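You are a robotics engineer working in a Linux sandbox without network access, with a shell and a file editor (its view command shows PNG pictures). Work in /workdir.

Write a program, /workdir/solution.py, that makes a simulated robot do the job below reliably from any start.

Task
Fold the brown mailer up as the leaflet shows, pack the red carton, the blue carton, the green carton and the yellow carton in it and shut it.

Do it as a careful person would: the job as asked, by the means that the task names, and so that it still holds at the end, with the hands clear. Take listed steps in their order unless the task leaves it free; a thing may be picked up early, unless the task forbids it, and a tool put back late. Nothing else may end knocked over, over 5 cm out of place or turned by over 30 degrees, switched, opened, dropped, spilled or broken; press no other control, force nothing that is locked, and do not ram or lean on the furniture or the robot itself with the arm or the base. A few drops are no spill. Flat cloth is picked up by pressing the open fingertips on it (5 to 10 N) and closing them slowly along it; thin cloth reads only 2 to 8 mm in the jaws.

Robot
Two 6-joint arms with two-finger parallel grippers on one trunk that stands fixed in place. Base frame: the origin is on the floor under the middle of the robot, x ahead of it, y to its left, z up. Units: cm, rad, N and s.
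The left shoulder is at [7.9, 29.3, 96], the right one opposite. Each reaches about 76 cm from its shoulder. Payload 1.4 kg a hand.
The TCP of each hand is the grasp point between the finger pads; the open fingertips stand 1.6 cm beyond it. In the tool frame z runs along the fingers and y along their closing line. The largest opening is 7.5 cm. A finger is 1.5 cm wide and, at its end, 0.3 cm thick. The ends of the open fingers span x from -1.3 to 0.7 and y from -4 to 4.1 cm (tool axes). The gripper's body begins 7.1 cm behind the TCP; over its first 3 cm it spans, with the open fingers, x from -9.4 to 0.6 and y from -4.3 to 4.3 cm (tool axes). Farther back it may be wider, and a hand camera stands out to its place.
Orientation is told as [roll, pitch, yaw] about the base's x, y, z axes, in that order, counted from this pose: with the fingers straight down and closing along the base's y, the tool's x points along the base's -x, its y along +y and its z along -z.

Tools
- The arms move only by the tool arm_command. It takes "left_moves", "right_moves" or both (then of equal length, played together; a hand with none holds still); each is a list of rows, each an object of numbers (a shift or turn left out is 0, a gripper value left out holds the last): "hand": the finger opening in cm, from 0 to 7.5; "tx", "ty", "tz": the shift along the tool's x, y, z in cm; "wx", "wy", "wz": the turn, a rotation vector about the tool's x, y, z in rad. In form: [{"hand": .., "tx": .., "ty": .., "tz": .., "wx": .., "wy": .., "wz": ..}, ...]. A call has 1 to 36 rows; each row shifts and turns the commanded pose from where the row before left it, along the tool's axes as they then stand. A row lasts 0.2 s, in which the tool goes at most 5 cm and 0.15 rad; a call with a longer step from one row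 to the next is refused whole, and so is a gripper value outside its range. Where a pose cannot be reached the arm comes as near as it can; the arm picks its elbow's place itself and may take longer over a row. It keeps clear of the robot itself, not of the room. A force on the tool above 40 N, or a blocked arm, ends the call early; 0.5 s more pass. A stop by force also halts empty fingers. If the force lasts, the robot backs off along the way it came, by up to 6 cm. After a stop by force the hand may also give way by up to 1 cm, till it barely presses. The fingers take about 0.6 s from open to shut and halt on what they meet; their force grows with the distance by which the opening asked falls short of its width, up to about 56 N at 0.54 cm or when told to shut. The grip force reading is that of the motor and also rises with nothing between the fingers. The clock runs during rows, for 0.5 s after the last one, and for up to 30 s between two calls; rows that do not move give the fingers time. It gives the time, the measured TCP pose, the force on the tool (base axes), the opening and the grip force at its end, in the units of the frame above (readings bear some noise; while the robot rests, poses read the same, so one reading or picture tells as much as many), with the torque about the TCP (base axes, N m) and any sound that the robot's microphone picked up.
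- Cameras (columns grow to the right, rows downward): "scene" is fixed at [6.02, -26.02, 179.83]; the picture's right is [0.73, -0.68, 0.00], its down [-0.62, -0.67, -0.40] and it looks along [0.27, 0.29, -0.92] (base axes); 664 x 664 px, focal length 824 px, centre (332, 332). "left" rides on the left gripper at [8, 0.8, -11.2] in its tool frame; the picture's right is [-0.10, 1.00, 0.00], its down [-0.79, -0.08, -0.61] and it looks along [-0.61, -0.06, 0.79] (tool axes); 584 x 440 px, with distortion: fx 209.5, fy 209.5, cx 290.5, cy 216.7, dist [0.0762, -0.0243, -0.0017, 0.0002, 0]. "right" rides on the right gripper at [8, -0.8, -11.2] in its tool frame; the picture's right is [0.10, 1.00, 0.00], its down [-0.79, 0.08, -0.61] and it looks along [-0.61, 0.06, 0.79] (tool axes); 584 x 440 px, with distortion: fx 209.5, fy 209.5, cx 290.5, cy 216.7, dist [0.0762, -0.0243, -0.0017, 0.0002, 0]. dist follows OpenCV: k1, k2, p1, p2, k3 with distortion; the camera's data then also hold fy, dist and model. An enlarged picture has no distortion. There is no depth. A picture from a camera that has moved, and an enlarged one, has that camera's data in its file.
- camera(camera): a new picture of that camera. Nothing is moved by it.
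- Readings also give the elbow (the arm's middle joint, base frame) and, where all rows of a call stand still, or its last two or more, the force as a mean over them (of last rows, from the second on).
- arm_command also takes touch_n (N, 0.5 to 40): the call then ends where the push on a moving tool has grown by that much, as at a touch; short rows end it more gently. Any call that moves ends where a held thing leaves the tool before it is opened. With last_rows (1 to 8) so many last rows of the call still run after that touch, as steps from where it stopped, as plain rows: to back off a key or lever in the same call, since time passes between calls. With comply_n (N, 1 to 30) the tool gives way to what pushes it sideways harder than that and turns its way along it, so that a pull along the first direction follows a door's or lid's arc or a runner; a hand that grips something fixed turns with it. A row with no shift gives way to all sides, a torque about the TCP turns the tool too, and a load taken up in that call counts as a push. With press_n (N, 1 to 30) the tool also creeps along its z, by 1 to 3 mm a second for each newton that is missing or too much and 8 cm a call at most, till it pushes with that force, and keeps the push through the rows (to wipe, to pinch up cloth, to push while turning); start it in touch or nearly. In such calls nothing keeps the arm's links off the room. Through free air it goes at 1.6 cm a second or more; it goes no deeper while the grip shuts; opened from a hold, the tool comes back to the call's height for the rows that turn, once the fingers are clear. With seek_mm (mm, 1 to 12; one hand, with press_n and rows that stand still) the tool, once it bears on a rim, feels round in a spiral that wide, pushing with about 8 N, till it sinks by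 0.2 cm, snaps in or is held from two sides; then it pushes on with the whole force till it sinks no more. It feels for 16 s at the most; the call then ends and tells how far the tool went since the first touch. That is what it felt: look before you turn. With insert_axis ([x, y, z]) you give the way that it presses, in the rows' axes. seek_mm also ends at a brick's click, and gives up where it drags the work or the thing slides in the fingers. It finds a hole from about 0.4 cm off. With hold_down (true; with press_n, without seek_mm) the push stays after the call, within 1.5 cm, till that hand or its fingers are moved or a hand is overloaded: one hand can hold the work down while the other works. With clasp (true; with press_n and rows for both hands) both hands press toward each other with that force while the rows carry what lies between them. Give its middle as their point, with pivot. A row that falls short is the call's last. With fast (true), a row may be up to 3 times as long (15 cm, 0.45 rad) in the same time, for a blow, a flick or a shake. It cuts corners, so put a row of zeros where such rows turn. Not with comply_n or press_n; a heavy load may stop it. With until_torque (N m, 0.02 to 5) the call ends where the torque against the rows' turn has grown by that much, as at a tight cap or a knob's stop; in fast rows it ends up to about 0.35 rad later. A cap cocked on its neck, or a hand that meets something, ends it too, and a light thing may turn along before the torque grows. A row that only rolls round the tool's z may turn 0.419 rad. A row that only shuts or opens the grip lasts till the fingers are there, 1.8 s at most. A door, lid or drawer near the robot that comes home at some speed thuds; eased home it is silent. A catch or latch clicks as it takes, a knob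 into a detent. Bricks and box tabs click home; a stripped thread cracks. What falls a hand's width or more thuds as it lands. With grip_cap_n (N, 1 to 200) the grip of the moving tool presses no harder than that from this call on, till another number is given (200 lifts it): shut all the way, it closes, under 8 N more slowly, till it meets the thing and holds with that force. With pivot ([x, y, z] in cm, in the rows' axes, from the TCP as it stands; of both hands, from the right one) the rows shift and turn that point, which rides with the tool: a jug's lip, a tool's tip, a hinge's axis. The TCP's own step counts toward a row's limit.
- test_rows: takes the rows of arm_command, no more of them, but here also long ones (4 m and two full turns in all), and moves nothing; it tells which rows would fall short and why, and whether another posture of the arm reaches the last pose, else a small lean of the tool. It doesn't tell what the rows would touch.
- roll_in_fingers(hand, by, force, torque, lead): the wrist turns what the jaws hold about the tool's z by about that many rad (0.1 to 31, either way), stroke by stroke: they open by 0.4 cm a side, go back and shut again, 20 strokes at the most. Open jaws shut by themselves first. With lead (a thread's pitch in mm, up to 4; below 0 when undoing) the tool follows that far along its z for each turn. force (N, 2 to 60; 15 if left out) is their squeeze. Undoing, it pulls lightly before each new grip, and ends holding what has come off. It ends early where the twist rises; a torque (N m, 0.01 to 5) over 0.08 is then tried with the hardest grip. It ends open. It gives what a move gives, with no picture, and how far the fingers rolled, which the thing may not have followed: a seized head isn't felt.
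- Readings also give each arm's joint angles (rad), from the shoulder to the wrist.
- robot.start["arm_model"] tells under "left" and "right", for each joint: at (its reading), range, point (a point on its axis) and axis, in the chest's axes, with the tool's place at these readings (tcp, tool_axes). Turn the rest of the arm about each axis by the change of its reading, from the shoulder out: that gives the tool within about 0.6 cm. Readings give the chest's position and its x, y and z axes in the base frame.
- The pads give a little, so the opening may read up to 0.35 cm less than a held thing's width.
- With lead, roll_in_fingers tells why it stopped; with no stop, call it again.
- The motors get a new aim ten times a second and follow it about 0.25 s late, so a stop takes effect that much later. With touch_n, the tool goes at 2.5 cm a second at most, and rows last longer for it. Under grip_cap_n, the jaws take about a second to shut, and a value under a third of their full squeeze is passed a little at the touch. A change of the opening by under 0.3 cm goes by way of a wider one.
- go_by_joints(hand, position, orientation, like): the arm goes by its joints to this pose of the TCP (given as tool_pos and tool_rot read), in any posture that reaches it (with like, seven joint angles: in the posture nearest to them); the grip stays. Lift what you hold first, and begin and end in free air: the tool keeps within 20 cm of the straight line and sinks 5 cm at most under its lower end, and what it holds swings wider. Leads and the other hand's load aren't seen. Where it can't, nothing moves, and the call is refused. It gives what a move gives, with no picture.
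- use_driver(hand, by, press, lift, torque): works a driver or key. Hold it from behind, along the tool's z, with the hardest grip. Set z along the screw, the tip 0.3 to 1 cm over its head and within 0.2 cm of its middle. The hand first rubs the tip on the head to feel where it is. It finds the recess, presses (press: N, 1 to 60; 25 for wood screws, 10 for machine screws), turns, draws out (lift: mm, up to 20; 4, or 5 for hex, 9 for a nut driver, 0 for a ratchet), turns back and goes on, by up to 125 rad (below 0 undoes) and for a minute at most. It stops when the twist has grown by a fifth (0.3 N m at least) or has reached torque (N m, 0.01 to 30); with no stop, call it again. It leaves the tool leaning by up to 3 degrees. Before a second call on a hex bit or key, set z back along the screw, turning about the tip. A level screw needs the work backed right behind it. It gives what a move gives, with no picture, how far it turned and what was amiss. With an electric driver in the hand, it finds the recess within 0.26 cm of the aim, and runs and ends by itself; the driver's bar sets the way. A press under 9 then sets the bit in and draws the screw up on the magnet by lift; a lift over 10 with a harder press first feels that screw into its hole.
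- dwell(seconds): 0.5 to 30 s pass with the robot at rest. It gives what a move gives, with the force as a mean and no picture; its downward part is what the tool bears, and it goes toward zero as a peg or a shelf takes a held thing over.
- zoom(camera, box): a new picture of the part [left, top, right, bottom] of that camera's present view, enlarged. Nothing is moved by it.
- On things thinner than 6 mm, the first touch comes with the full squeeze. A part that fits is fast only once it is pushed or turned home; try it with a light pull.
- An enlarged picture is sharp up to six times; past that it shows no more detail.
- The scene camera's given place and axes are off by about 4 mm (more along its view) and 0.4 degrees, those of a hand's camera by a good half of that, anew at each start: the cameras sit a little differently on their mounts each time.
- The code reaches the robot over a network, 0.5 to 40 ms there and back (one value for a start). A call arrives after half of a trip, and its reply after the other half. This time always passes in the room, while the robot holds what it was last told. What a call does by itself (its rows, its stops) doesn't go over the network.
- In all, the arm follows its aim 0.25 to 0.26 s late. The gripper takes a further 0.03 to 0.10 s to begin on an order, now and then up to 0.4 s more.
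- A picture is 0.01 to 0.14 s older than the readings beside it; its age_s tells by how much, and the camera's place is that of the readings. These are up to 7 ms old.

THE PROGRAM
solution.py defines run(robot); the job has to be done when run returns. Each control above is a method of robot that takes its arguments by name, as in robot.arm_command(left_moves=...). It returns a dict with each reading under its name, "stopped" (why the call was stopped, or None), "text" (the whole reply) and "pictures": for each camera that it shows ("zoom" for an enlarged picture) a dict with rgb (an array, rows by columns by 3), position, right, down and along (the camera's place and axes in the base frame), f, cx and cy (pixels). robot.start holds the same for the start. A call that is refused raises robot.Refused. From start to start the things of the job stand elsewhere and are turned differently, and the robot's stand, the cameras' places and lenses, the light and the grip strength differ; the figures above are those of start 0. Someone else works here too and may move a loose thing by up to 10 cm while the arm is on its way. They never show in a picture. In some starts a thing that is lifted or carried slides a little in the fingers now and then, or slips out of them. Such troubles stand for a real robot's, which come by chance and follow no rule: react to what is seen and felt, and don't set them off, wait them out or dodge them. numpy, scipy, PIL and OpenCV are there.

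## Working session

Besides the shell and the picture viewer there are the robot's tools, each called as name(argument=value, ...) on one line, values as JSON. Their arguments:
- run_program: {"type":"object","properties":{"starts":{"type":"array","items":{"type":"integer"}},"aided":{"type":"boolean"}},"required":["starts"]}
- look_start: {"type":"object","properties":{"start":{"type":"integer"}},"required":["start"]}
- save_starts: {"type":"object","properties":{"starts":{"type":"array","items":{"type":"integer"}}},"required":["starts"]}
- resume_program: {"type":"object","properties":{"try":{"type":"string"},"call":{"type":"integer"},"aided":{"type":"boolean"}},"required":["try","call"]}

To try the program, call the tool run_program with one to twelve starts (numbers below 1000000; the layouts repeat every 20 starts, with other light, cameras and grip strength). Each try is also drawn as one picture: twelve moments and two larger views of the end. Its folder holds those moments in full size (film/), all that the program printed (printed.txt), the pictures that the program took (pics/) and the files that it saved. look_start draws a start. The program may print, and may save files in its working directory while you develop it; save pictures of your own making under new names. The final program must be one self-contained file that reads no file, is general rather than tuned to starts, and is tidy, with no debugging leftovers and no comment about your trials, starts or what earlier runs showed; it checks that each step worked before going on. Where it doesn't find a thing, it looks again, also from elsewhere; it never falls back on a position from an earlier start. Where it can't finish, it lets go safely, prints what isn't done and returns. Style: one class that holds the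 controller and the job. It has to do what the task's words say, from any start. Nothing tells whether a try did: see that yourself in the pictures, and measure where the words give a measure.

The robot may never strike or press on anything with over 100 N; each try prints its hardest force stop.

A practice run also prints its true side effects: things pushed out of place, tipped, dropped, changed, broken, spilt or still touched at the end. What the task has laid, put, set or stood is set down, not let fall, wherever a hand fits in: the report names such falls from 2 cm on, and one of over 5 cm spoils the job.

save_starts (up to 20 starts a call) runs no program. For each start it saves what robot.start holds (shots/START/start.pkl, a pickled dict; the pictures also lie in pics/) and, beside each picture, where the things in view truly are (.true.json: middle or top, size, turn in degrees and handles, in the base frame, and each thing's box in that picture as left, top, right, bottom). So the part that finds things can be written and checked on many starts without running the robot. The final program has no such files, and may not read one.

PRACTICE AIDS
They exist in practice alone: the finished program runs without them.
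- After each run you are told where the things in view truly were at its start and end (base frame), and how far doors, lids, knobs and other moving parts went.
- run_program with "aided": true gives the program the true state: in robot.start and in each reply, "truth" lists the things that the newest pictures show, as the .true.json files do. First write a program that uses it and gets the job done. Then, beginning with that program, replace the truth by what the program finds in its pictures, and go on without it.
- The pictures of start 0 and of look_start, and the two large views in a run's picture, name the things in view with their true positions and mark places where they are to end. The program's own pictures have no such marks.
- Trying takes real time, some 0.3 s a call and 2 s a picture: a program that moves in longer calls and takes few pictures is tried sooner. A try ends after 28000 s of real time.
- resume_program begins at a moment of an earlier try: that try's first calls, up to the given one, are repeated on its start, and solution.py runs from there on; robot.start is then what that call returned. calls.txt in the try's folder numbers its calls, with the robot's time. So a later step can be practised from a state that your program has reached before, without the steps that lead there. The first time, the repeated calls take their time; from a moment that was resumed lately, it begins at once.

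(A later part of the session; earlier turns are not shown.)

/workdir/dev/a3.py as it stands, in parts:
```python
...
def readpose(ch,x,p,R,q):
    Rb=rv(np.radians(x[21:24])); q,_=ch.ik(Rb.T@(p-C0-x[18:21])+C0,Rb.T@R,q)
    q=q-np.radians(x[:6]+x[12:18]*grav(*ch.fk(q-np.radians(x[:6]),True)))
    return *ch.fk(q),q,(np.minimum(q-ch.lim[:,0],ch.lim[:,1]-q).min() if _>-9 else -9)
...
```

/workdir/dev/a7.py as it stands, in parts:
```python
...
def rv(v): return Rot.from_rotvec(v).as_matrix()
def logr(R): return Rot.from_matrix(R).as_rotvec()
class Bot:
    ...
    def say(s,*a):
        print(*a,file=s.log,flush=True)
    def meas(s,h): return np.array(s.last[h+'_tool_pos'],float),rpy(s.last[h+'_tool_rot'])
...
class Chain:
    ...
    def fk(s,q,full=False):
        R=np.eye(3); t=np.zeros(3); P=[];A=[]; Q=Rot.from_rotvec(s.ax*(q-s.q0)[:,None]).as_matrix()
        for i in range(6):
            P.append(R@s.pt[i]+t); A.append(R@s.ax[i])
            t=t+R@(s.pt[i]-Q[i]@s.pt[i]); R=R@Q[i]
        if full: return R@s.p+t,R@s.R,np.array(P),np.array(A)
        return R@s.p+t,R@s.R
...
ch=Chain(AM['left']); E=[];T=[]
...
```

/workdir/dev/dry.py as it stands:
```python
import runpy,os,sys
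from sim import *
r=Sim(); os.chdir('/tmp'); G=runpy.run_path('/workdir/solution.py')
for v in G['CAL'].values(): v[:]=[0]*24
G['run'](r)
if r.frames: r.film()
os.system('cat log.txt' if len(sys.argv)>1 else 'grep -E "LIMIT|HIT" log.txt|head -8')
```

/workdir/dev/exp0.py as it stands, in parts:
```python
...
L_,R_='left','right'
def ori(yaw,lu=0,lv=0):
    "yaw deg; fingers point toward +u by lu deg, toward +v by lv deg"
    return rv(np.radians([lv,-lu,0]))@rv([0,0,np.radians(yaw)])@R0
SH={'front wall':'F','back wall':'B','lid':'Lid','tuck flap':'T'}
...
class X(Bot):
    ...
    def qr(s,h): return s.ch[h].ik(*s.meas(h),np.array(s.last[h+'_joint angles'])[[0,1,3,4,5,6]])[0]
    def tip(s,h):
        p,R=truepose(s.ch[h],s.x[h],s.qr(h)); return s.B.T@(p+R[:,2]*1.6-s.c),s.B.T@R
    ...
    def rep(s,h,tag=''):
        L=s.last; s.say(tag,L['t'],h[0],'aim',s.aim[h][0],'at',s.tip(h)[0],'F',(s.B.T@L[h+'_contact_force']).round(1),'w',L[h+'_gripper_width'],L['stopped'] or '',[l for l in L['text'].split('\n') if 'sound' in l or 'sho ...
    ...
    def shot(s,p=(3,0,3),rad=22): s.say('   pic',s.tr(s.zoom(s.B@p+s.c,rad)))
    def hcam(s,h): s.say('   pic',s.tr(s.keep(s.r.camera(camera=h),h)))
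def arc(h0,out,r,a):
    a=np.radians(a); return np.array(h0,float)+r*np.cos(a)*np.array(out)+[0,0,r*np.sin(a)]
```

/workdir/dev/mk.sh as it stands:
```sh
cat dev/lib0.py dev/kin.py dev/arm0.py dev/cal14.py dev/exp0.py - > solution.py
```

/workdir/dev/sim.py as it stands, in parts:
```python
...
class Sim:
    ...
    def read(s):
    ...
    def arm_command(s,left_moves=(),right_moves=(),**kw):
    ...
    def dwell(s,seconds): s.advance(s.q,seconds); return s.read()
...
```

```bash
cd /workdir; cat > dev/exp1.py <<'E'
KPJ=np.array([250,380,250,12,10,10.])
class Y(X):
    "waypoints (p,R,grip,force)"
    def __init__(s,robot):
        super().__init__(robot); s.F={h:np.zeros(3) for h in s.ch}
    def path(s,h,way,step):
        out=[]; p0,Ra=s.aim[h]; F0=s.F[h]
        for w in way:
            w=list(w)+[None]*4
            p=p0 if w[0] is None else np.array(w[0],float); R=Ra if w[1] is None else w[1]; g=w[2]; F=F0 if w[3] is None else np.array(w[3],float)*np.ones(3); r=logr(R@Ra.T)
            n=int(max(1,np.ceil(np.linalg.norm(p-p0)/step),np.ceil(np.linalg.norm(r)/min(.12,step*.12)),np.ceil(np.linalg.norm(F-F0)/4)))
            for k in range(1,n+1): out.append((p0+(p-p0)*k/n,rv(r*k/n)@Ra,g,F0+(F-F0)*k/n))
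            p0,Ra,F0=p,R,F
        s.aim[h]=(p0,Ra); s.F[h]=F0; rows=[]
        for p,R,g,F in out:
            R=s.B@R; a,A,s.q[h],mg=readpose(s.ch[h],s.x[h],s.B@p+s.c-R[:,2]*1.6,R,s.q[h])
            if mg<.02: s.say('LIMIT',h,p,s.q[h])
            _,_,P,Ax=s.ch[h].fk(s.q[h],True); a,A=s.ch[h].fk(s.q[h]+np.cross(Ax,a+A[:,2]*1.6-P)@(s.B@F)/100/KPJ)
            rr=s.rows(h,a,A,4.9)
            if g is not None: rr[0]['hand']=float(g)
            rows+=rr
        return rows
    def mv(s,h,*way,step=3.,tag=None,still=0,**kw):
        rows=s.path(h,way,step)+[dict(tx=0.)]*still
        for k in range(0,len(rows),36): s.last=s.r.arm_command(**{h+'_moves':rows[k:k+36]},**kw)
        if tag is not None or s.last['stopped'] or 'HIT' in s.last['text'] or 'out of reach' in s.last['text']: s.rep(h,tag)
        if s.last['stopped'] or 'out of reach' in s.last['text']:
            for k in (L_,R_):
                if k==h or s.last['stopped']: s.cmd[k]=s.meas(k); s.aim[k]=s.tip(k); s.q[k]=s.qr(k); s.F[k]=np.zeros(3)
    def ang(s,n):
        for t in s.last.get('truth',[]):
            if 'now' in t and SH[t['name'][13:]]==n: return round(float(t['now']),1)
    def force(s,h): return (s.B.T@s.last[h+'_contact_force']).round(1)
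E
sed -i 's/dev\/exp0.py -/dev\/exp0.py dev\/exp1.py -/' dev/mk.sh
sh dev/mk.sh <<'E'
def run(robot):
    b=Y(robot)
    b.mv(R_,([3,-12,15],ori(20,0,25),0),([0,-4,2],)); b.mv(R_,([0,-4,.3],),(None,None,None,[0,0,-20]),step=.5,tag='hold')
    b.mv(L_,([-2,18,15],ori(0,0,-20),7.5),([-5,16,8],))
    for g in (7.5,0):
      for lean in (8,20,35,50):
        for pre in (2.5,6):
            O=ori(0,0,-lean); off=-O[:,1]*g/2 if g else O[:,1]*.25; zz=(.25 if g else .5)*np.sin(np.radians(lean))
            P=lambda v,z:np.array([-7.3,v,z+zz])+off
            b.mv(L_,(P(14,3),O,g,0),(P(13.9,1),))
            b.mv(L_,(P(13.7,0),),(None,None,None,[0,0,-4]),step=.4,still=1); z0=(b.tip(L_)[0]-P(13.22,0))[1:]
            b.mv(L_,(P(13.2,0),None,None,[0,-pre,-4]),(None,None,None,[0,-pre,-1]),step=.3,still=1); z1=(b.tip(L_)[0]-P(13.22,0))[1:]
            o=[]
            for z in (.4,.8,1.3):
                b.mv(L_,(P(13.2-z*z/9,z),None,None,[0,-pre,0]),step=.15); o+=[(b.tip(L_)[0]-P(13.22,0))[1:],b.ang('Lfe')]
            b.mv(L_,(P(15,1.3),None,None,0),(P(15,3),)); r=b.ang('Lfe')
            b.say(g,lean,pre,z0,z1,*o,'rest',r)
            if r and r>1: b.mv(L_,(P(12,3),),(P(12,.2),),(P(12,3),))
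    b.rep(L_)
E
export OMP_NUM_THREADS=1; python3 dev/dry.py v
```

```text
hold 6.8 r aim [ 0.  -4.   0.3] at [-0.14 -4.04  0.39] F [ 0.3 -0.5 22.1] w -0.1   box[ 0.  -0.   0.1] 0/0 F=0
7.5 8 2.5 [ 0.75 -0.03] [-0.21  0.04] [-0.25  0.32] 3.1 [-0.32  0.74] 8.0 [-0.46  1.25] 13.6 rest -0.2
7.5 8 6 [ 0.75 -0.03] [-0.49  0.08] [-0.57  0.39] 3.6 [-0.66  0.84] 8.5 [-0.81  1.37] 14.7 rest -0.3
7.5 20 2.5 [ 0.8  -0.08] [ 0.76 -0.14] [-0.71  0.6 ] -0.2 [-0.95  1.04] -0.2 [-1.08  1.54] -0.3 rest -0.2
7.5 20 6 [ 0.8  -0.07] [-1.94  0.82] [-2.26  1.26] -0.1 [-2.32  1.67] -0.2 [-2.45  2.18] -0.1 rest -0.3
None 46.5 l aim [-7.3  10.63  2.29] at [-7.45 10.62  2.59] F [ 3.6  6.1 16.1] w 7.5  ["sound HIT [('beam', 'l_cam')]"] box[ 0.2 -0.8  0.2] 1/0
None 47.8 l aim [-7.3  10.13  2.29] at [-7.76  9.8   2.72] F [1.1 3.  5.5] w 7.5  ["sound HIT [('beam', 'l_cam')]"] box[ 0.2 -0.8  0.2] 1/0 Lw=0
None 48.9 l aim [-7.3  10.11  2.69] at [-7.28  9.57  3.08] F [ 0.9  1.6 -4.9] w 7.5  ["sound HIT [('beam', 'l_cam')]"] box[ 0.2 -0.8  0.1] 1/0 F=0
7.5 35 2.5 [0.47 0.29] [-0.35  0.43] [-0.58  0.79] -0.1 [-0.74  1.23] -0.1 [-0.87  1.74] -0.2 rest -0.2
None 54.6 l aim [-7.3  10.63  2.29] at [-7.52 10.65  2.61] F [ 4.3  7.3 16.9] w 7.5  ["sound HIT [('beam', 'l_cam')]"] box[ 0.3 -0.9  0.2] 1/0 Lw=0
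None 55.9 l aim [-7.3  10.13  2.29] at [-7.22  8.9   3.29] F [0.1 2.6 2.8] w 7.5  ["sound HIT [('beam', 'l_cam')]"] box[ 0.3 -0.9  0.2] 1/0
7.5 35 6 [0.5  0.31] [-1.25  0.99] [-1.45  1.42] -0.1 [-1.56  1.86] 0.1 [-1.7   2.38] -0.3 rest -0.2
None 61.8 l aim [-7.3  11.49  4.06] at [-8.19 11.18  5.07] F [ 5.4 10.4 16.7] w 7.5  ["sound HIT [('beam', 'l_cam')]"] box[ 0.3 -1.   0.2] 1/0
None 63.3 l aim [-7.3  11.29  3.06] at [-8.88 10.77  4.83] F [10.2 15.4 27.1] w 7.5  ["sound HIT [('beam', 'l_cam')]"] box[ 0.3 -1.   0.2] 1/0
None 64.6 l aim [-7.3  10.79  3.06] at [-9.41 10.3   4.88] F [ 8.9 14.8 15.1] w 7.5  ["sound HIT [('beam', 'l_cam')]"] box[ 0.3 -1.   0.2] 1/0
None 65.7 l aim [-7.3  10.77  3.46] at [-9.33 10.27  4.97] F [3.9 7.1 3.3] w 7.5  ["sound HIT [('beam', 'l_cam')]"] box[ 0.3 -1.   0.2] 1/0
None 66.8 l aim [-7.3  10.72  3.86] at [-9.16 10.4   4.9 ] F [ 0.3  3.4 -0.5] w 7.5  ["sound HIT [('beam', 'l_cam')]"] box[ 0.3 -1.   0.2] 1/0
None 68.1 l aim [-7.3  10.6   4.36] at [-8.64 10.41  4.98] F [-1.7  2.9 -2.4] w 7.5  ["sound HIT [('beam', 'l_cam')]"] box[ 0.3 -1.   0.2] 1/0
None 69.0 l aim [-7.3  12.59  6.06] at [-7.37 12.45  6.15] F [-1.  -3.3 -6.4] w 7.5  ["sound HIT [('beam', 'l_cam')]"] box[ 0.3 -1.   0.2] 1/0
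7.5 50 2.5 [-0.04  1.77] [-0.51  1.81] [-0.54  1.9 ] -0.3 [-0.41  1.83] -0.2 [-0.4   1.92] -0.2 rest -0.2
None 69.9 l aim [-7.3  11.49  4.06] at [-8.34 11.18  5.11] F [ 4.7 10.  15.2] w 7.5  ["sound HIT [('beam', 'l_cam')]"] box[ 0.3 -1.   0.2] 1/0 Lw=0
None 71.4 l aim [-7.3  11.29  3.06] at [-8.96 10.8   4.81] F [ 9.7 15.5 27.2] w 7.5  ["sound HIT [('beam', 'l_cam')]"] box[ 0.3 -1.   0.2] 1/0 Lw=0
None 72.7 l aim [-7.3  10.79  3.06] at [-9.51 10.07  5.14] F [ 5.4 13.9 13.1] w 7.5  ["sound HIT [('beam', 'l_cam')]"] box[ 0.3 -1.   0.2] 1/0 Lw=0
None 73.8 l aim [-7.3  10.77  3.46] at [-9.42 10.03  5.25] F [0.8 6.  1.2] w 7.5  ["sound HIT [('beam', 'l_cam')]"] box[ 0.3 -1.   0.2] 1/0 Lw=0
None 74.9 l aim [-7.3  10.72  3.86] at [-9.02 10.09  5.25] F [-1.3  3.6 -0.9] w 7.5  ["sound HIT [('beam', 'l_cam')]"] box[ 0.3 -1.   0.2] 1/0
None 76.2 l aim [-7.3  10.6   4.36] at [-8.3   9.97  5.47] F [-3.1  2.5 -2.5] w 7.5  ["sound HIT [('beam', 'l_cam')]"] box[ 0.3 -1.   0.2] 1/0 Lw=0
None 77.3 l aim [-7.3  12.59  6.06] at [-7.37 12.45  6.15] F [-1.  -3.3 -6.4] w 7.5  ["sound HIT [('beam', 'l_cam')]"] box[ 0.3 -1.   0.2] 1/0 Lw=0
7.5 50 6 [-0.    1.75] [-0.74  2.08] [-0.77  2.19] -0.3 [-0.72  2.18] -0.1 [-0.84  2.41] -0.3 rest -0.3
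0 8 2.5 [ 0.68 -0.01] [ 0.67 -0.01] [-0.93  0.47] -0.3 [-1.1   0.87] -0.3 [-1.22  1.37] -0.3 rest -0.3
0 8 6 [ 0.68 -0.01] [-2.36  0.49] [-2.64  0.87] -0.3 [-2.7   1.27] -0.3 [-2.83  1.78] -0.3 rest -0.3
None 97.5 l aim [-7.3  13.93  0.09] at [-7.64 13.81  0.61] F [ 7.9  6.1 22.1] w -0.09  ["sound HIT [('beam', 'l_cam')]"] box[ 0.3 -1.   0.2] 1/0 Lw=0
None 98.8 l aim [-7.3  13.43  0.09] at [-7.93 13.34  0.69] F [ 9.6 12.2 19.7] w -0.09  ["sound HIT [('beam', 'l_cam')]"] box[ 0.3 -1.   0.2] 1/0 Lw=0
None 99.9 l aim [-7.3  13.42  0.49] at [-7.47 12.7   0.86] F [ 3.  1. -1.] w -0.09  ["sound HIT [('beam', 'l_cam')]"] box[ 0.3 -1.   0.2] 1/0 Lw=0
0 20 2.5 [0.35 0.52] [-0.11  0.61] [-0.76  0.77] -0.3 [-1.03  1.13] -0.3 [-1.19  1.63] -0.3 rest -0.3
None 105.6 l aim [-7.3  13.93  0.09] at [-7.71 13.85  0.6 ] F [ 8.1  6.6 22.1] w -0.09  ["sound HIT [('beam', 'l_cam')]"] box[ 0.3 -1.   0.2] 1/0 Lw=0
None 106.9 l aim [-7.3  13.43  0.09] at [-8.13 12.21  0.97] F [3.  7.8 7.1] w -0.09  ["sound HIT [('beam', 'l_cam')]"] box[ 0.3 -1.   0.2] 1/0 Lw=0
None 108.0 l aim [-7.3  13.42  0.49] at [-7.01 11.37  1.37] F [ 0.3  1.9 -3.8] w -0.09  ["sound HIT [('beam', 'l_cam')]"] box[ 0.3 -1.   0.2] 1/0 Lw=0
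0 20 6 [0.39 0.51] [-1.25  0.88] [-2.08  1.29] -0.3 [-2.34  1.72] -0.3 [-2.46  2.22] -0.3 rest -0.3
None 112.8 l aim [-7.3  14.1   1.14] at [-8.46 13.63  2.49] F [20.1 18.5 30.6] w -0.09  ["sound HIT [('beam', 'l_cam')]"] box[ 0.3 -1.   0.2] 1/0 Lw=0
None 114.3 l aim [-7.3  13.9   0.14] at [-9.45 13.06  2.27] F [23.6 22.7 41. ] w -0.09  ["sound HIT [('beam', 'l_cam')]"] box[ 0.3 -1.   0.2] 1/0 Lw=0
None 115.6 l aim [-7.3  13.4   0.14] at [-10.04  12.5    2.33] F [21.  21.  27.4] w -0.09  ["sound HIT [('beam', 'l_cam')]"] box[ 0.3 -1.   0.2] 1/0 Lw=0
None 116.7 l aim [-7.3  13.39  0.54] at [-9.91 12.57  2.35] F [15.5 14.8 15. ] w -0.09  ["sound HIT [('beam', 'l_cam')]"] box[ 0.3 -1.   0.2] 1/0 Lw=0
None 117.8 l aim [-7.3  13.33  0.94] at [-9.73 12.7   2.32] F [8.4 9.8 8.7] w -0.09  ["sound HIT [('beam', 'l_cam')]"] box[ 0.3 -1.   0.2] 1/0 Lw=0
None 119.1 l aim [-7.3  13.22  1.44] at [-9.48 12.91  2.25] F [1.2 4.9 0.9] w -0.09  ["sound HIT [('beam', 'l_cam')]"] box[ 0.3 -1.   0.2] 1/0 Lw=0
None 120.0 l aim [-7.3  15.2   3.14] at [-7.35 15.02  3.2 ] F [-0.7 -2.6 -6. ] w -0.09  ["sound HIT [('beam', 'l_cam')]"] box[ 0.3 -1.   0.2] 1/0 Lw=0
0 35 2.5 [-0.37  2.12] [-0.92  2.19] [-0.85  2.2 ] -0.3 [-0.72  2.18] -0.3 [-0.51  2.11] -0.3 rest -0.3
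None 120.9 l aim [-7.3  14.1   1.14] at [-8.65 13.6   2.53] F [20.7 18.7 27.8] w -0.09  ["sound HIT [('beam', 'l_cam')]"] box[ 0.3 -1.   0.2] 1/0 Lw=0
None 122.4 l aim [-7.3  13.9   0.14] at [-9.58 13.15  2.22] F [23.4 22.9 40.9] w -0.09  ["sound HIT [('beam', 'l_cam')]"] box[ 0.3 -1.   0.2] 1/0 Lw=0
None 123.7 l aim [-7.3  13.4   0.14] at [-10.25  12.1    2.63] F [14.8 20.  22.8] w -0.09  ["sound HIT [('beam', 'l_cam')]"] box[ 0.3 -1.   0.2] 1/0 Lw=0
None 124.8 l aim [-7.3  13.39  0.54] at [-10.1   12.19   2.63] F [ 9.6 13.8 10.6] w -0.09  ["sound HIT [('beam', 'l_cam')]"] box[ 0.3 -1.   0.2] 1/0 Lw=0
None 125.9 l aim [-7.3  13.33  0.94] at [-9.92 12.31  2.59] F [2.6 8.9 4.3] w -0.09  ["sound HIT [('beam', 'l_cam')]"] box[ 0.3 -1.   0.2] 1/0 Lw=0
None 127.2 l aim [-7.3  13.22  1.44] at [-9.21 12.23  2.69] F [-3.1  4.3  1.1] w -0.09  ["sound HIT [('beam', 'l_cam')]"] box[ 0.3 -1.   0.2] 1/0 Lw=0
None 128.3 l aim [-7.3  15.2   3.14] at [-7.35 15.02  3.2 ] F [-0.7 -2.6 -6. ] w -0.09  ["sound HIT [('beam', 'l_cam')]"] box[ 0.3 -1.   0.2] 1/0 Lw=0
0 35 6 [-0.28  2.08] [-1.33  2.49] [-1.24  2.48] -0.3 [-1.11  2.45] -0.3 [-1.2   2.55] -0.3 rest -0.3
None 129.6 l aim [-7.3  14.06  1.19] at [-9.39 12.71  4.71] F [18.4 21.  32.2] w -0.09  ["sound HIT [('beam', 'l_cam')]"] box[ 0.3 -1.   0.2] 1/0 Lw=0
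None 131.1 l aim [-7.3  13.86  0.19] at [-10.42  12.48   4.36] F [16.9 22.3 35.5] w -0.09  ["sound HIT [('beam', 'l_cam')]"] box[ 0.3 -1.   0.2] 1/0 Lw=0
None 132.4 l aim [-7.3  13.36  0.19] at [-11.07  12.03   4.5 ] F [15.  23.9 26.3] w -0.09  ["sound HIT [('beam', 'l_cam')]"] box[ 0.3 -1.   0.2] 1/0 Lw=0
None 133.5 l aim [-7.3  13.34  0.59] at [-10.97  12.02   4.59] F [10.3 16.6 17. ] w -0.09  ["sound HIT [('beam', 'l_cam')]"] box[ 0.3 -1.   0.2] 1/0 Lw=0
None 134.6 l aim [-7.3  13.29  0.99] at [-10.86  12.09   4.55] F [ 6.7 13.  14.6] w -0.09  ["sound HIT [('beam', 'l_cam')]"] box[ 0.3 -1.   0.2] 1/0 Lw=0
None 135.9 l aim [-7.3  13.17  1.49] at [-10.74  12.18   4.5 ] F [ 4.2 10.4 11.7] w -0.09  ["sound HIT [('beam', 'l_cam')]"] box[ 0.3 -1.   0.2] 1/0 Lw=0
None 136.8 l aim [-7.3  15.16  3.19] at [-9.06 14.47  4.46] F [-5.3 -9.2  0.5] w -0.09  ["sound HIT [('beam', 'l_cam')]"] box[ 0.3 -1.   0.2] 1/0 Lw=0
0 50 2.5 [-0.9   4.17] [-1.35  4.31] [-1.36  4.4 ] -0.3 [-1.29  4.36] -0.3 [-1.2  4.3] -0.3 rest -0.3
None 137.7 l aim [-7.3  14.06  1.19] at [-10.68  13.17   4.36] F [12.1 24.  31.1] w -0.09  ["sound HIT [('beam', 'l_cam')]"] box[ 0.3 -1.   0.2] 1/0 Lw=0
None 139.2 l aim [-7.3  13.86  0.19] at [-11.42  12.85   4.1 ] F [11.5 24.3 37.6] w -0.09  ["sound HIT [('beam', 'l_cam')]"] box[ 0.3 -1.   0.2] 1/0 Lw=0
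None 140.5 l aim [-7.3  13.36  0.19] at [-11.93  12.16   4.56] F [ 8.1 25.4 24.3] w -0.09  ["sound HIT [('beam', 'l_cam')]"] box[ 0.3 -1.   0.2] 1/0 Lw=0
None 141.6 l aim [-7.3  13.34  0.59] at [-11.82  12.13   4.66] F [ 2.7 17.8 14.6] w -0.09  ["sound HIT [('beam', 'l_cam')]"] box[ 0.3 -1.   0.2] 1/0 Lw=0
None 142.7 l aim [-7.3  13.29  0.99] at [-11.71  12.2    4.62] F [-1.2 13.7 11.9] w -0.09  ["sound HIT [('beam', 'l_cam')]"] box[ 0.3 -1.   0.2] 1/0 Lw=0
None 144.0 l aim [-7.3  13.17  1.49] at [-11.59  12.29   4.56] F [-3.9 10.9  8.7] w -0.09  ["sound HIT [('beam', 'l_cam')]"] box[ 0.3 -1.   0.2] 1/0
None 145.1 l aim [-7.3  15.16  3.19] at [-9.37 14.58  4.39] F [-6.6 -7.7  0.2] w -0.09  ["sound HIT [('beam', 'l_cam')]"] box[ 0.3 -1.   0.2] 1/0 Lw=0
0 50 6 [-0.53  3.91] [-1.22  4.37] [-1.25  4.47] -0.3 [-1.18  4.43] -0.3 [-1.09  4.37] -0.3 rest -0.3
 145.1 l aim [-7.3  15.16  3.19] at [-9.37 14.58  4.39] F [-6.6 -7.7  0.2] w -0.09  ["sound HIT [('beam', 'l_cam')]"] box[ 0.3 -1.   0.2] 1/0 Lw=0
```

```bash
cd /workdir; cat >> dev/exp1.py <<'E'
    def track(s):
        for t in s.last.get('truth',[]):
            if t['name']=='brown mailer':
                c=np.r_[t['centre'][:2],74.]; B=rv([0,0,np.radians(t['yaw']+90)])
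                for h in s.ch: s.aim[h]=(B.T@(s.B@s.aim[h][0]+s.c-c),B.T@s.B@s.aim[h][1]); s.F[h]=B.T@s.B@s.F[h]
                s.c,s.B=c,B
E
sed -i "s/'cat log.txt' if/'grep -v HIT log.txt|head -40;grep -o \"HIT.*]\\\\\"\" log.txt|sort|uniq -c' if/" dev/dry.py; tail -1 dev/dry.py
sh dev/mk.sh <<'E'
def run(robot):
    b=Y(robot)
    b.mv(R_,([3,-12,15],ori(20,0,25),0),([2,-5,2],)); b.mv(R_,([2,-5,.3],),(None,None,None,[0,0,-20]),step=.5,tag='hold')
    b.mv(L_,([5,18,15],ori(0,0,-20),7.5),([7,16,8],))
    for g in (7.5,0):
      for lean in (6,18,35):
        for pre in (2.5,6):
            b.track()
            O=ori(0,0,-lean); off=-O[:,1]*g/2 if g else O[:,1]*.25; zz=(.25 if g else .5)*np.sin(np.radians(lean))
            P=lambda v,z:np.array([7.3,v,z+zz])+off
            b.mv(L_,(P(14,3),O,g,0),(P(13.9,1),))
            b.mv(L_,(P(13.6,0),),(None,None,None,[0,0,-4]),step=.4,still=1); z0=(b.tip(L_)[0]-P(13.22,0))[1:]
            b.mv(L_,(P(13.2,0),None,None,[0,-pre,-4]),(None,None,None,[0,-pre,-1]),step=.3,still=1); z1=(b.tip(L_)[0]-P(13.22,0))[1:]
            o=[]
            for z in (.4,.8,1.3):
                b.mv(L_,(P(13.2-z*z/9,z),None,None,[0,-pre,0]),step=.15); o+=[(b.tip(L_)[0]-P(13.22,0))[1:],b.ang('Lbe')]
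            b.mv(L_,(P(15,1.3),None,None,0),(P(15,3),)); r=b.ang('Lbe')
            b.say(g,lean,pre,z0,z1,*o,'rest',r)
            if r and r>1: b.mv(L_,(P(12,3),),(P(12,.2),),(P(12,3),))
    b.rep(L_)
E
export OMP_NUM_THREADS=1; python3 dev/dry.py v
```

```text
os.system('grep -v HIT log.txt|head -40;grep -o "HIT.*]\"" log.txt|sort|uniq -c' if len(sys.argv)>1 else 'grep -E "LIMIT|HIT" log.txt|head -8')sh: -c: line 1: unexpected EOF while looking for matching `"'
```

```bash
cd /workdir; sed -i '$d' dev/dry.py; cat >> dev/dry.py <<'E'
L=open('log.txt').read().split('\n'); bad=[l for l in L if 'HIT' in l or 'LIMIT' in l]
if len(sys.argv)>1: print('\n'.join([l for l in L if l not in bad][:int(sys.argv[1])]))
print(len(bad),'bad'); print('\n'.join(l[:200] for l in bad[::max(1,len(bad)//5)]))
E
cut -c1-170 /tmp/log.txt | head -20
```

```text
hold 6.6 r aim [ 2.  -5.   0.3] at [ 1.85 -5.04  0.4 ] F [ 2.1 -0.1 21.7] w -0.1   box[-0.  -0.   0.2] 0/0
7.5 6 2.5 [ 0.53 -0.02] [-0.02  0.  ] [-0.05  0.24] 2.5 [-0.08  0.66] 7.5 [-0.18  1.18] 13.8 rest -0.3
7.5 6 6 [ 0.54 -0.02] [-0.06  0.01] [-0.12  0.26] 2.5 [-0.18  0.7 ] 7.7 [-0.31  1.24] 14.0 rest -0.3
7.5 18 2.5 [ 0.65 -0.06] [-0.02  0.01] [-0.04  0.24] 2.4 [-0.08  0.66] 7.5 [-0.19  1.19] 13.9 rest -0.3
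7.5 18 6 [ 0.63 -0.05] [-0.07 -0.01] [-0.12  0.28] 3.0 [-0.18  0.73] 8.3 [-0.33  1.28] 14.7 rest 0.1
7.5 35 2.5 [ 0.62 -0.08] [ 0.58 -0.09] [-0.04  0.27] 2.0 [-0.07  0.69] 6.9 [-0.2   1.22] 13.4 rest 0.1
7.5 35 6 [ 0.61 -0.06] [-0.07  0.05] [-0.11  0.33] 2.9 [-0.19  0.77] 8.3 [-0.34  1.33] 15.2 rest 0.3
0 6 2.5 [ 0.48 -0.01] [-0.09  0.  ] [-0.13  0.27] 3.3 [-0.17  0.67] 8.2 [-0.28  1.19] 14.5 rest 0.3
0 6 6 [ 0.49 -0.01] [-0.16  0.  ] [-0.21  0.3 ] 3.7 [-0.28  0.71] 8.6 [-0.43  1.26] 15.0 rest 0.3
0 18 2.5 [ 0.61 -0.03] [-0.11  0.06] [-0.13  0.28] 2.8 [-0.18  0.71] 8.0 [-0.3   1.23] 14.5 rest 0.3
0 18 6 [ 0.59 -0.03] [-0.17 -0.03] [-0.21  0.31] 3.7 [-0.31  0.78] 9.4 [-0.47  1.34] 16.3 rest 1.2
0 35 2.5 [ 0.61 -0.05] [-0.1   0.09] [-0.13  0.35] 4.5 [-0.2   0.79] 9.8 [-0.34  1.32] 16.3 rest 1.2
0 35 6 [ 0.6  -0.05] [-0.14 -0.  ] [-0.19  0.38] 5.6 [-0.32  0.88] 11.7 [-0.54  1.54] 19.9 rest 3.2
 114.2 l aim [ 7.3  12.2   3.14] at [ 7.38 12.17  3.07] F [ 0.2  0.1 -2.4] w -0.09   box[ 0.  -0.1  0.2] -4/0 Lbe=3 Lw=0
```

run_program(starts=[14], aided=true)

```text
start 14: the program ran to its end; ended at 115 s after 87 calls; force stops 0; side effects: mailer is still touched; picture: runs/010_start14/film.png
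truly, at the start (base frame, cm): brown mailer middle [33.5, 0.3, 74.1], turned -83.0 degrees; red carton middle [50.5, 20.3, 75.0], turned -134.0 degrees; brown mailer inside top [33.9, 0.3, 74.3], turned -83.0 degrees; blue carton middle [49.8, -21.6, 75.0], turned 89.0 degrees; green carton middle [58.0, 20.4, 75.0], turned 83.0 degrees; yellow carton middle [55.6, -16.1, 75.0], turned -110.0 degrees; brown mailer right inner wall middle [35.6, -17.3, 74.1], turned to -0.0 degrees (shut 90.0, open 0.0); brown mailer left inner wall middle [31.3, 17.8, 74.1], turned to -0.0 degrees (shut 90.0, open 0.0); brown mailer right wall top middle [35.3, -14.3, 74.1], turned to -0.0 degrees (shut 90.0, open 0.0); brown mailer right front ear middle [27.1, -11.3, 74.1], turned to -0.0 degrees (shut 90.0, open 0.0); brown mailer left wall top middle [31.7, 14.8, 74.1], turned to -0.0 degrees (shut 90.0, open 0.0); brown mailer right outer wall middle [34.9, -11.3, 74.1], turned to -0.0 degrees (shut 90.0, open 0.0)
truly, at the end (base frame, cm): brown mailer middle [33.6, 0.2, 74.1], turned -84.0 degrees; red carton middle [50.5, 20.3, 75.0], turned -134.0 degrees; brown mailer inside top [34.0, 0.2, 74.3], turned -84.0 degrees; blue carton middle [49.8, -21.6, 75.0], turned 89.0 degrees; green carton middle [58.0, 20.4, 75.0], turned 83.0 degrees; yellow carton middle [55.6, -16.1, 75.0], turned -110.0 degrees; brown mailer right outer wall middle [34.9, -11.4, 74.2], turned to 0.1 degrees (shut 90.0, open 0.0); brown mailer left back ear middle [40.1, 11.7, 74.2], turned to 0.2 degrees (shut 90.0, open 0.0); brown mailer right back ear middle [42.5, -9.6, 74.2], turned to 0.0 degrees (shut 90.0, open 0.0); brown mailer back wall middle [41.4, 1.1, 74.1], turned to 0.0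 degrees (shut 90.0, open 0.0); brown mailer left wall top middle [31.9, 14.8, 74.2], turned to -0.0 degrees (shut 90.0, open 0.0); brown mailer left inner wall middle [31.6, 17.7, 74.2], turned to -0.0 degrees (shut 90.0, open 0.0); brown mailer right wall top middle [35.2, -14.4, 74.2], turned to -0.0 degrees (shut 90.0, open 0.0); brown mailer left outer wall middle [32.3, 11.7, 74.1], turned to 0.0 degrees (shut 90.0, open 0.0); brown mailer left lid wing middle [48.1, 11.6, 74.2], turned to -0.0 degrees (shut 90.0, open 0.0); brown mailer right front ear middle [27.1, -11.4, 74.2], turned to 0.0 degrees (shut 90.0, open 0.0)
truly, parts that move: brown mailer right inner wall turns from 90 (shut) to 0 (open) degrees: -0 at the start, -0 to -0 on the way, -0 at the end; brown mailer left inner wall turns from 90 (shut) to 0 (open) degrees: -0 at the start, -0 to -0 on the way, -0 at the end; brown mailer right wall top turns from 90 (shut) to 0 (open) degrees: -0 at the start, -0 to -0 on the way, -0 at the end; brown mailer right front ear turns from 90 (shut) to 0 (open) degrees: -0 at the start, -0 to -0 on the way, 0 at the end; brown mailer left wall top turns from 90 (shut) to 0 (open) degrees: -0 at the start, -0 to -0 on the way, -0 at the end; brown mailer right outer wall turns from 90 (shut) to 0 (open) degrees: -0 at the start, -0 to 0.1 on the way, 0.1 at the end; brown mailer right back ear turns from 90 (shut) to 0 (open) degrees: 0 at the start, 0 to 0 on the way, 0 at the end; brown mailer back wall turns from 90 (shut) to 0 (open) degrees: -0 at the start, -0 to -0 on the way, 0 at the end
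```

```bash
cd /workdir; cat $(ls -d runs/* | tail -1)/log.txt
```

```text
hold 6.5 r aim [ 2.  -5.   0.3] at [ 1.94 -5.53  0.01] F [ 0.6  1.5 18.3] w 0.0   box[0.  0.  0.1] 0/0
7.5 6 2.5 [ 0.7  -0.11] [-0.06 -0.04] [-0.14  0.1 ] 0.8 [-0.16  0.51] 6.0 [-0.84  1.16] -0.0 rest 0.0
7.5 6 6 [ 0.66 -0.05] [-0.27 -0.  ] [-0.28  0.16] 1.0 [-0.33  0.61] 6.3 [-0.41  1.05] 11.9 rest -0.0
7.5 18 2.5 [ 0.84 -0.14] [-0.01  0.08] [-0.04  0.2 ] 0.2 [-0.66  0.79] -0.0 [-0.77  1.27] 0.0 rest 0.0
7.5 18 6 [ 0.91 -0.16] [-0.17  0.15] [-0.19  0.34] 2.4 [-1.69  1.18] 0.9 [-2.19  1.78] 0.9 rest 0.9
7.5 35 2.5 [ 0.77 -0.21] [0.06 0.03] [-0.25  0.37] 0.4 [-0.43  0.84] 0.4 [-0.62  1.44] 0.4 rest 0.4
7.5 35 6 [ 0.86 -0.22] [-0.08  0.04] [-0.13  0.29] 2.0 [-1.23  1.37] 0.8 [-1.47  1.96] 0.8 rest 0.8
0 6 2.5 [ 0.67 -0.01] [-0.09 -0.01] [-0.17  0.14] 2.0 [-0.18  0.53] 6.8 [-0.91  1.28] 0.1 rest 0.1
0 6 6 [ 0.62 -0.01] [-0.27  0.14] [-0.31  0.28] 1.8 [-0.32  0.54] 4.7 [-0.47  1.07] 11.5 rest -0.0
0 18 2.5 [ 0.89 -0.04] [-0.42  0.3 ] [-0.6   0.56] 0.3 [-0.73  0.84] 0.3 [-0.82  1.37] 0.3 rest 0.3
0 18 6 [ 0.89 -0.1 ] [-1.68  0.76] [-1.81  0.99] 0.3 [-1.99  1.38] 0.3 [-2.09  1.81] 0.2 rest 0.2
0 35 2.5 [ 1.06 -0.13] [-0.16  0.22] [-0.36  0.58] 0.2 [-0.45  1.02] 0.2 [-0.52  1.49] 0.2 rest 0.2
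0 35 6 [ 0.94 -0.19] [-1.04  0.8 ] [-1.29  1.24] 0.2 [-1.41  1.62] 0.2 [-1.43  2.03] 0.2 rest 0.2
 114.9 l aim [ 7.3  15.2   3.14] at [ 7.54 15.01  3.14] F [ 0.3 -0.5 -2.2] w 0.01   box[0.  0.  0.1] -1/0
```

```bash
cd /workdir; sh dev/mk.sh <<'E'
def run(robot):
    b=Y(robot)
    b.mv(R_,([3,-12,15],ori(20,0,25),0),([2,-6,2],)); b.mv(R_,([2,-6,.3],),(None,None,None,[0,0,-20]),step=.5,tag='hold')
    b.mv(L_,([5,18,15],ori(0,0,-20),0),([7,16,8],))
    O=ori(0,0,0); H=[7.3,8.5,0]; out=[0,1,0]
    A=lambda r,a:arc(H,out,r,a)+[0,.25,0]
    Fa=lambda f,a:-f*arc([0,0,0],out,1,a)
    b.mv(L_,(A(5.4,0)+[0,0,3],O),(A(5.3,0)+[0,0,1],))
    b.mv(L_,(A(5.1,0),),(None,None,None,[0,0,-4]),(A(4.72,0),None,None,[0,-6,-4]),(None,None,None,[0,-6,-1]),step=.4,still=1,tag='edge')
    for a in (8,16,24,32,45): b.mv(L_,(A(4.72,a),None,None,Fa(6 if a<20 else 4 if a<30 else 1.5,a)),step=.2,tag='arc')
    b.mv(L_,(A(6.5,40),None,None,0),step=1,tag='release')
    for a1 in (60,90,90,120,150,170):
        b.mv(L_,(A(6.5,45),ori(0,0,-45)),(A(6,5),))
        r=b.ang('Lbe') or 30; r=max(10,r-20)
        b.mv(L_,(A(3.7,r),),*[(A(3.7,a),ori(0,0,-np.clip(110-a,20,50))) for a in np.linspace(r+10,a1,6)],step=.6,still=3,tag='fold%d'%a1)
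        b.mv(L_,(A(4,a1-35),),(A(6.5,a1-50),),step=1,tag='release')
        if a1==120:
            b.last=robot.dwell(seconds=20); b.rep(L_,'wait')
            b.mv(L_,(A(3.7,70),),(A(3.7,95),),(A(3.7,120),),step=.6,tag='again'); b.last=robot.dwell(seconds=20); b.rep(L_,'held'); b.hcam(L_)
            b.mv(L_,(A(4,a1-35),),(A(6.5,a1-50),),step=1,tag='release')
    b.last=robot.dwell(seconds=20); b.rep(L_,'wait'); b.shot()
E
export OMP_NUM_THREADS=1; python3 dev/dry.py 12 | cut -c1-150
```

```text
hold 6.6 r aim [ 2.  -6.   0.3] at [ 1.86 -6.02  0.39] F [ 1.  -0.3 21.7] w -0.1   box[0.  0.  0.2] 0/0
edge 13.5 l aim [ 7.3  13.47  0.  ] at [ 7.39 13.33  0.01] F [-5.1  9.6  2. ] w -0.1   box[ 0.  -0.   0.2] 0/0 Lw=0
arc 14.8 l aim [ 7.3  13.42  0.66] at [ 7.44 13.23  0.5 ] F [-0.6  6.8 -2.2] w -0.1   box[ 0.  -0.1  0.2] 0/0 Lbe=4 Lw=0
arc 16.1 l aim [ 7.3  13.29  1.3 ] at [ 7.48 13.07  1.12] F [-0.3  6.4 -1.8] w -0.1   box[ 0.  -0.1  0.2] 0/0 Lbe=12
arc 17.4 l aim [ 7.3  13.06  1.92] at [ 7.49 12.89  1.73] F [-0.4  4.7 -1.9] w -0.1   box[ 0.  -0.1  0.2] 0/0 Lbe=19 Lw=0
arc 18.7 l aim [ 7.3  12.75  2.5 ] at [ 7.47 12.65  2.32] F [-0.7  2.8 -2.5] w -0.1   box[ 0.  -0.1  0.2] 0/0 Lbe=27
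arc 20.4 l aim [ 7.3  12.09  3.34] at [ 7.43 12.08  3.16] F [-0.6  2.7 -2.2] w -0.1   box[ 0.  -0.1  0.2] 0/0 Lbe=39
release 21.3 l aim [ 7.3  13.73  4.18] at [ 7.49 13.47  4.13] F [ 6.3 -4.5 -1.3] w -0.09   box[ 0.  -0.1  0.1] 0/0 Lbe=17
fold60 26.9 l aim [ 7.3 10.6  3.2] at [ 7.32 10.71  3.11] F [ 6.3  1.4 -2.8] w -0.09   box[ 0.  -0.1  0.2] 0/0 Lbe=54 Lw=0
release 28.6 l aim [ 7.3  15.15  1.13] at [ 7.39 15.17  1.07] F [-6.7 -2.3  3.1] w -0.09   box[ 0.1 -0.1  0.2] 0/0 Lbe=29 Lw=0
fold90 35.0 l aim [7.3  8.75 3.7 ] at [7.38 8.72 3.76] F [-6.2  3.9  1.2] w -0.09   box[ 0.1 -0.1  0.2] 0/0 Lbe=87 Lw=0
release 36.7 l aim [ 7.3  13.73  4.18] at [ 7.59 13.69  4.1 ] F [ 6.3 -3.1 -1.8] w -0.09   box[ 0.1 -0.1  0.2] 0/0 Lbe=59 Lw=0
0 bad
```

run_program(starts=[14], aided=true)

```text
start 14: the program ran to its end; ended at 141 s after 36 calls; force stops 0; side effects: mailer is still touched; picture: runs/011_start14/film.png
truly, at the start (base frame, cm): brown mailer middle [33.5, 0.3, 74.1], turned -83.0 degrees; red carton middle [50.5, 20.3, 75.0], turned -134.0 degrees; brown mailer inside top [33.9, 0.3, 74.3], turned -83.0 degrees; blue carton middle [49.8, -21.6, 75.0], turned 89.0 degrees; green carton middle [58.0, 20.4, 75.0], turned 83.0 degrees; yellow carton middle [55.6, -16.1, 75.0], turned -110.0 degrees; brown mailer right inner wall middle [35.6, -17.3, 74.1], turned to -0.0 degrees (shut 90.0, open 0.0); brown mailer left inner wall middle [31.3, 17.8, 74.1], turned to -0.0 degrees (shut 90.0, open 0.0); brown mailer right wall top middle [35.3, -14.3, 74.1], turned to -0.0 degrees (shut 90.0, open 0.0); brown mailer right front ear middle [27.1, -11.3, 74.1], turned to -0.0 degrees (shut 90.0, open 0.0); brown mailer left wall top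 middle [31.7, 14.8, 74.1], turned to -0.0 degrees (shut 90.0, open 0.0); brown mailer right outer wall middle [34.9, -11.3, 74.1], turned to -0.0 degrees (shut 90.0, open 0.0)
truly, at the end (base frame, cm): brown mailer middle [33.5, 0.2, 74.1], turned -83.0 degrees; red carton middle [50.5, 20.3, 75.0], turned -134.0 degrees; brown mailer inside top [33.9, 0.3, 74.3], turned -83.0 degrees; blue carton middle [49.8, -21.6, 75.0], turned 89.0 degrees; green carton middle [58.0, 20.4, 75.0], turned 83.0 degrees; yellow carton middle [55.6, -16.1, 75.0], turned -110.0 degrees; brown mailer right outer wall middle [34.9, -11.3, 74.2], turned to 0.1 degrees (shut 90.0, open 0.0); brown mailer right back ear middle [42.5, -9.6, 74.2], turned to 0.1 degrees (shut 90.0, open 0.0); brown mailer right wall top middle [35.2, -14.4, 74.2], turned to -0.0 degrees (shut 90.0, open 0.0); brown mailer left back ear middle [40.0, 11.8, 74.2], turned to 1.2 degrees (shut 90.0, open 0.0); brown mailer back wall middle [41.4, 1.1, 74.1], turned to 0.0 degrees (shut 90.0, open 0.0); brown mailer right front ear middle [27.1, -11.3, 74.2], turned to 0.0 degrees (shut 90.0, open 0.0); brown mailer right inner wall middle [35.6, -17.4, 74.2], turned to -0.0 degrees (shut 90.0, open 0.0); brown mailer left outer wall middle [32.2, 11.7, 74.2], turned to 0.0 degrees (shut 90.0, open 0.0); brown mailer left lid wing middle [48.0, 11.6, 74.2], turned to -0.0 degrees (shut 90.0, open 0.0); brown mailer front wall middle [25.7, -0.7, 74.2], turned to 0.0 degrees (shut 90.0, open 0.0)
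truly, parts that move: brown mailer right inner wall turns from 90 (shut) to 0 (open) degrees: -0 at the start, -0 to -0 on the way, -0 at the end; brown mailer left inner wall turns from 90 (shut) to 0 (open) degrees: -0 at the start, -0 to -0 on the way, -0 at the end; brown mailer right wall top turns from 90 (shut) to 0 (open) degrees: -0 at the start, -0 to -0 on the way, -0 at the end; brown mailer right front ear turns from 90 (shut) to 0 (open) degrees: -0 at the start, -0 to -0 on the way, 0 at the end; brown mailer left wall top turns from 90 (shut) to 0 (open) degrees: -0 at the start, -0 to -0 on the way, -0 at the end; brown mailer right outer wall turns from 90 (shut) to 0 (open) degrees: -0 at the start, -0 to 0.1 on the way, 0.1 at the end; brown mailer right back ear turns from 90 (shut) to 0 (open) degrees: 0 at the start, 0 to 0.1 on the way, 0.1 at the end; brown mailer back wall turns from 90 (shut) to 0 (open) degrees: -0 at the start, -0 to -0 on the way, 0 at the end
```

```bash
cd /workdir; cat $(ls -d runs/* | tail -1)/log.txt
```

```text
hold 6.5 r aim [ 2.  -6.   0.3] at [ 1.96 -6.53  0.  ] F [-1.6  0.7 19.1] w 0.0   box[0.  0.  0.1] 0/0
edge 13.6 l aim [ 7.3  13.47  0.  ] at [ 7.45 13.2   0.11] F [-5.   8.6  1. ] w 0.0   box[ 0.  -0.1  0.1] 0/0 Lbe=1
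arc 14.9 l aim [ 7.3  13.42  0.66] at [ 7.5  13.13  0.3 ] F [ 0.6  6.9 -1.7] w 0.0   box[ 0.  -0.1  0.1] 0/0 Lbe=2
arc 16.3 l aim [ 7.3  13.29  1.3 ] at [ 7.5  13.    0.92] F [ 1.6  6.9 -1.3] w 0.0   box[ 0.  -0.1  0.1] 0/0 Lbe=10
arc 17.6 l aim [ 7.3  13.06  1.92] at [ 7.5  11.94  1.63] F [ 1.1  0.8 -1.9] w 0.0   box[ 0.  -0.1  0.1] 0/0 Lbe=1
arc 18.9 l aim [ 7.3  12.75  2.5 ] at [ 7.38 12.04  2.32] F [-0.2  1.1 -1.4] w 0.0   box[ 0.  -0.1  0.1] 0/0 Lbe=1
arc 20.7 l aim [ 7.3  12.09  3.34] at [ 7.35 11.54  2.95] F [ 0.   0.1 -2.6] w 0.0   box[ 0.  -0.1  0.1] 0/0 Lbe=1
release 21.6 l aim [ 7.3  13.73  4.18] at [ 7.3  13.29  3.87] F [ 3.4 -1.9 -2.3] w 0.0   box[ 0.  -0.1  0.1] 0/0 Lbe=1
fold60 27.4 l aim [ 7.3 10.6  3.2] at [ 7.14 10.79  2.97] F [ 2.   0.6 -2.1] w 0.0   box[ 0.  -0.1  0.1] 0/0 Lbe=1
release 29.1 l aim [ 7.3  15.15  1.13] at [ 7.47 15.22  1.02] F [-2.4  0.6  2.3] w 0.0   box[ 0.  -0.1  0.1] 0/0 Lbe=1
fold90 35.6 l aim [7.3  8.75 3.7 ] at [7.37 8.68 3.92] F [-2.8  2.   1.6] w 0.0   box[ 0.  -0.1  0.1] 0/0 Lbe=1
release 37.3 l aim [ 7.3  13.73  4.18] at [ 7.42 13.78  3.97] F [ 3.  -1.1 -1.4] w 0.0   box[ 0.  -0.1  0.1] 0/0 Lbe=1
fold90 44.2 l aim [7.3  8.75 3.7 ] at [7.22 8.56 3.91] F [-3.6  2.1  1.4] w 0.0   box[ 0.  -0.1  0.1] 0/0 Lbe=1
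release 46.0 l aim [ 7.3  13.73  4.18] at [ 7.51 13.8   3.92] F [ 3.8 -1.4 -1.8] w 0.0   box[ 0.  -0.1  0.1] 0/0 Lbe=1
fold120 53.5 l aim [7.3 6.9 3.2] at [7.23 6.8  3.39] F [-0.2  1.1  1.7] w 0.0   box[ 0.  -0.1  0.1] 0/0 Lbe=1
release 55.2 l aim [ 7.3  10.97  6.11] at [ 7.48 10.94  5.85] F [ 3.5 -1.3 -1.6] w 0.0   box[ 0.  -0.1  0.1] 0/0 Lbe=1
wait 75.8 l aim [ 7.3  10.97  6.11] at [ 7.36 11.03  5.93] F [ 1.3 -0.4 -1. ] w 0.0   box[ 0.  -0.1  0.1] 0/0 Lbe=1
again 78.5 l aim [7.3 6.9 3.2] at [6.93 6.84 3.41] F [-3.2  2.5  1.5] w 0.0   box[ 0.  -0.1  0.1] 0/0 Lbe=1
held 99.0 l aim [7.3 6.9 3.2] at [7.03 6.83 3.33] F [-1.5  0.2  0. ] w 0.0   box[ 0.  -0.1  0.1] 0/0 Lbe=1
   pic box[ 0.  -0.1  0.1] 0/0 Lbe=1
release 100.8 l aim [ 7.3  10.97  6.11] at [ 7.51 10.84  5.84] F [ 3.3 -2.4 -1.3] w 0.0   box[ 0.  -0.1  0.1] 0/0 Lbe=1
fold150 108.3 l aim [7.3  5.55 1.85] at [7.04 5.54 1.98] F [-3.1  3.2  1.6] w 0.0   box[ 0.  -0.1  0.1] 0/0 Lbe=1
release 110.1 l aim [7.3  7.62 6.4 ] at [7.36 7.38 6.05] F [ 1.1 -1.1 -1.6] w 0.0   box[ 0.  -0.1  0.1] 0/0 Lbe=1
fold170 118.4 l aim [7.3  5.11 0.64] at [7.02 5.25 0.72] F [-3.5  2.6  1.4] w 0.0   box[ 0.  -0.1  0.1] 0/0 Lbe=1
release 120.1 l aim [7.3  5.5  5.63] at [7.2  5.49 5.35] F [-0.4  0.2 -2.1] w 0.0   box[ 0.  -0.1  0.1] 0/0 Lbe=1
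wait 140.7 l aim [7.3  5.5  5.63] at [7.15 5.5  5.48] F [ 0.9  0.6 -0.7] w 0.0   box[ 0.  -0.1  0.1] 0/0 Lbe=1
   pic box[ 0.  -0.1  0.1] 0/0 Lbe=1
```

```bash
cd /workdir; sed -i 's/Fa(6 if a<20 else 4 if a<30 else 1.5,a)/[0,-8,2-8*np.tan(np.radians(a))*.7]/' solution.py; grep -n "np.tan" solution.py
```

```text
174:    for a in (8,16,24,32,45): b.mv(L_,(A(4.72,a),None,None,[0,-8,2-8*np.tan(np.radians(a))*.7]),step=.2,tag='arc')
```

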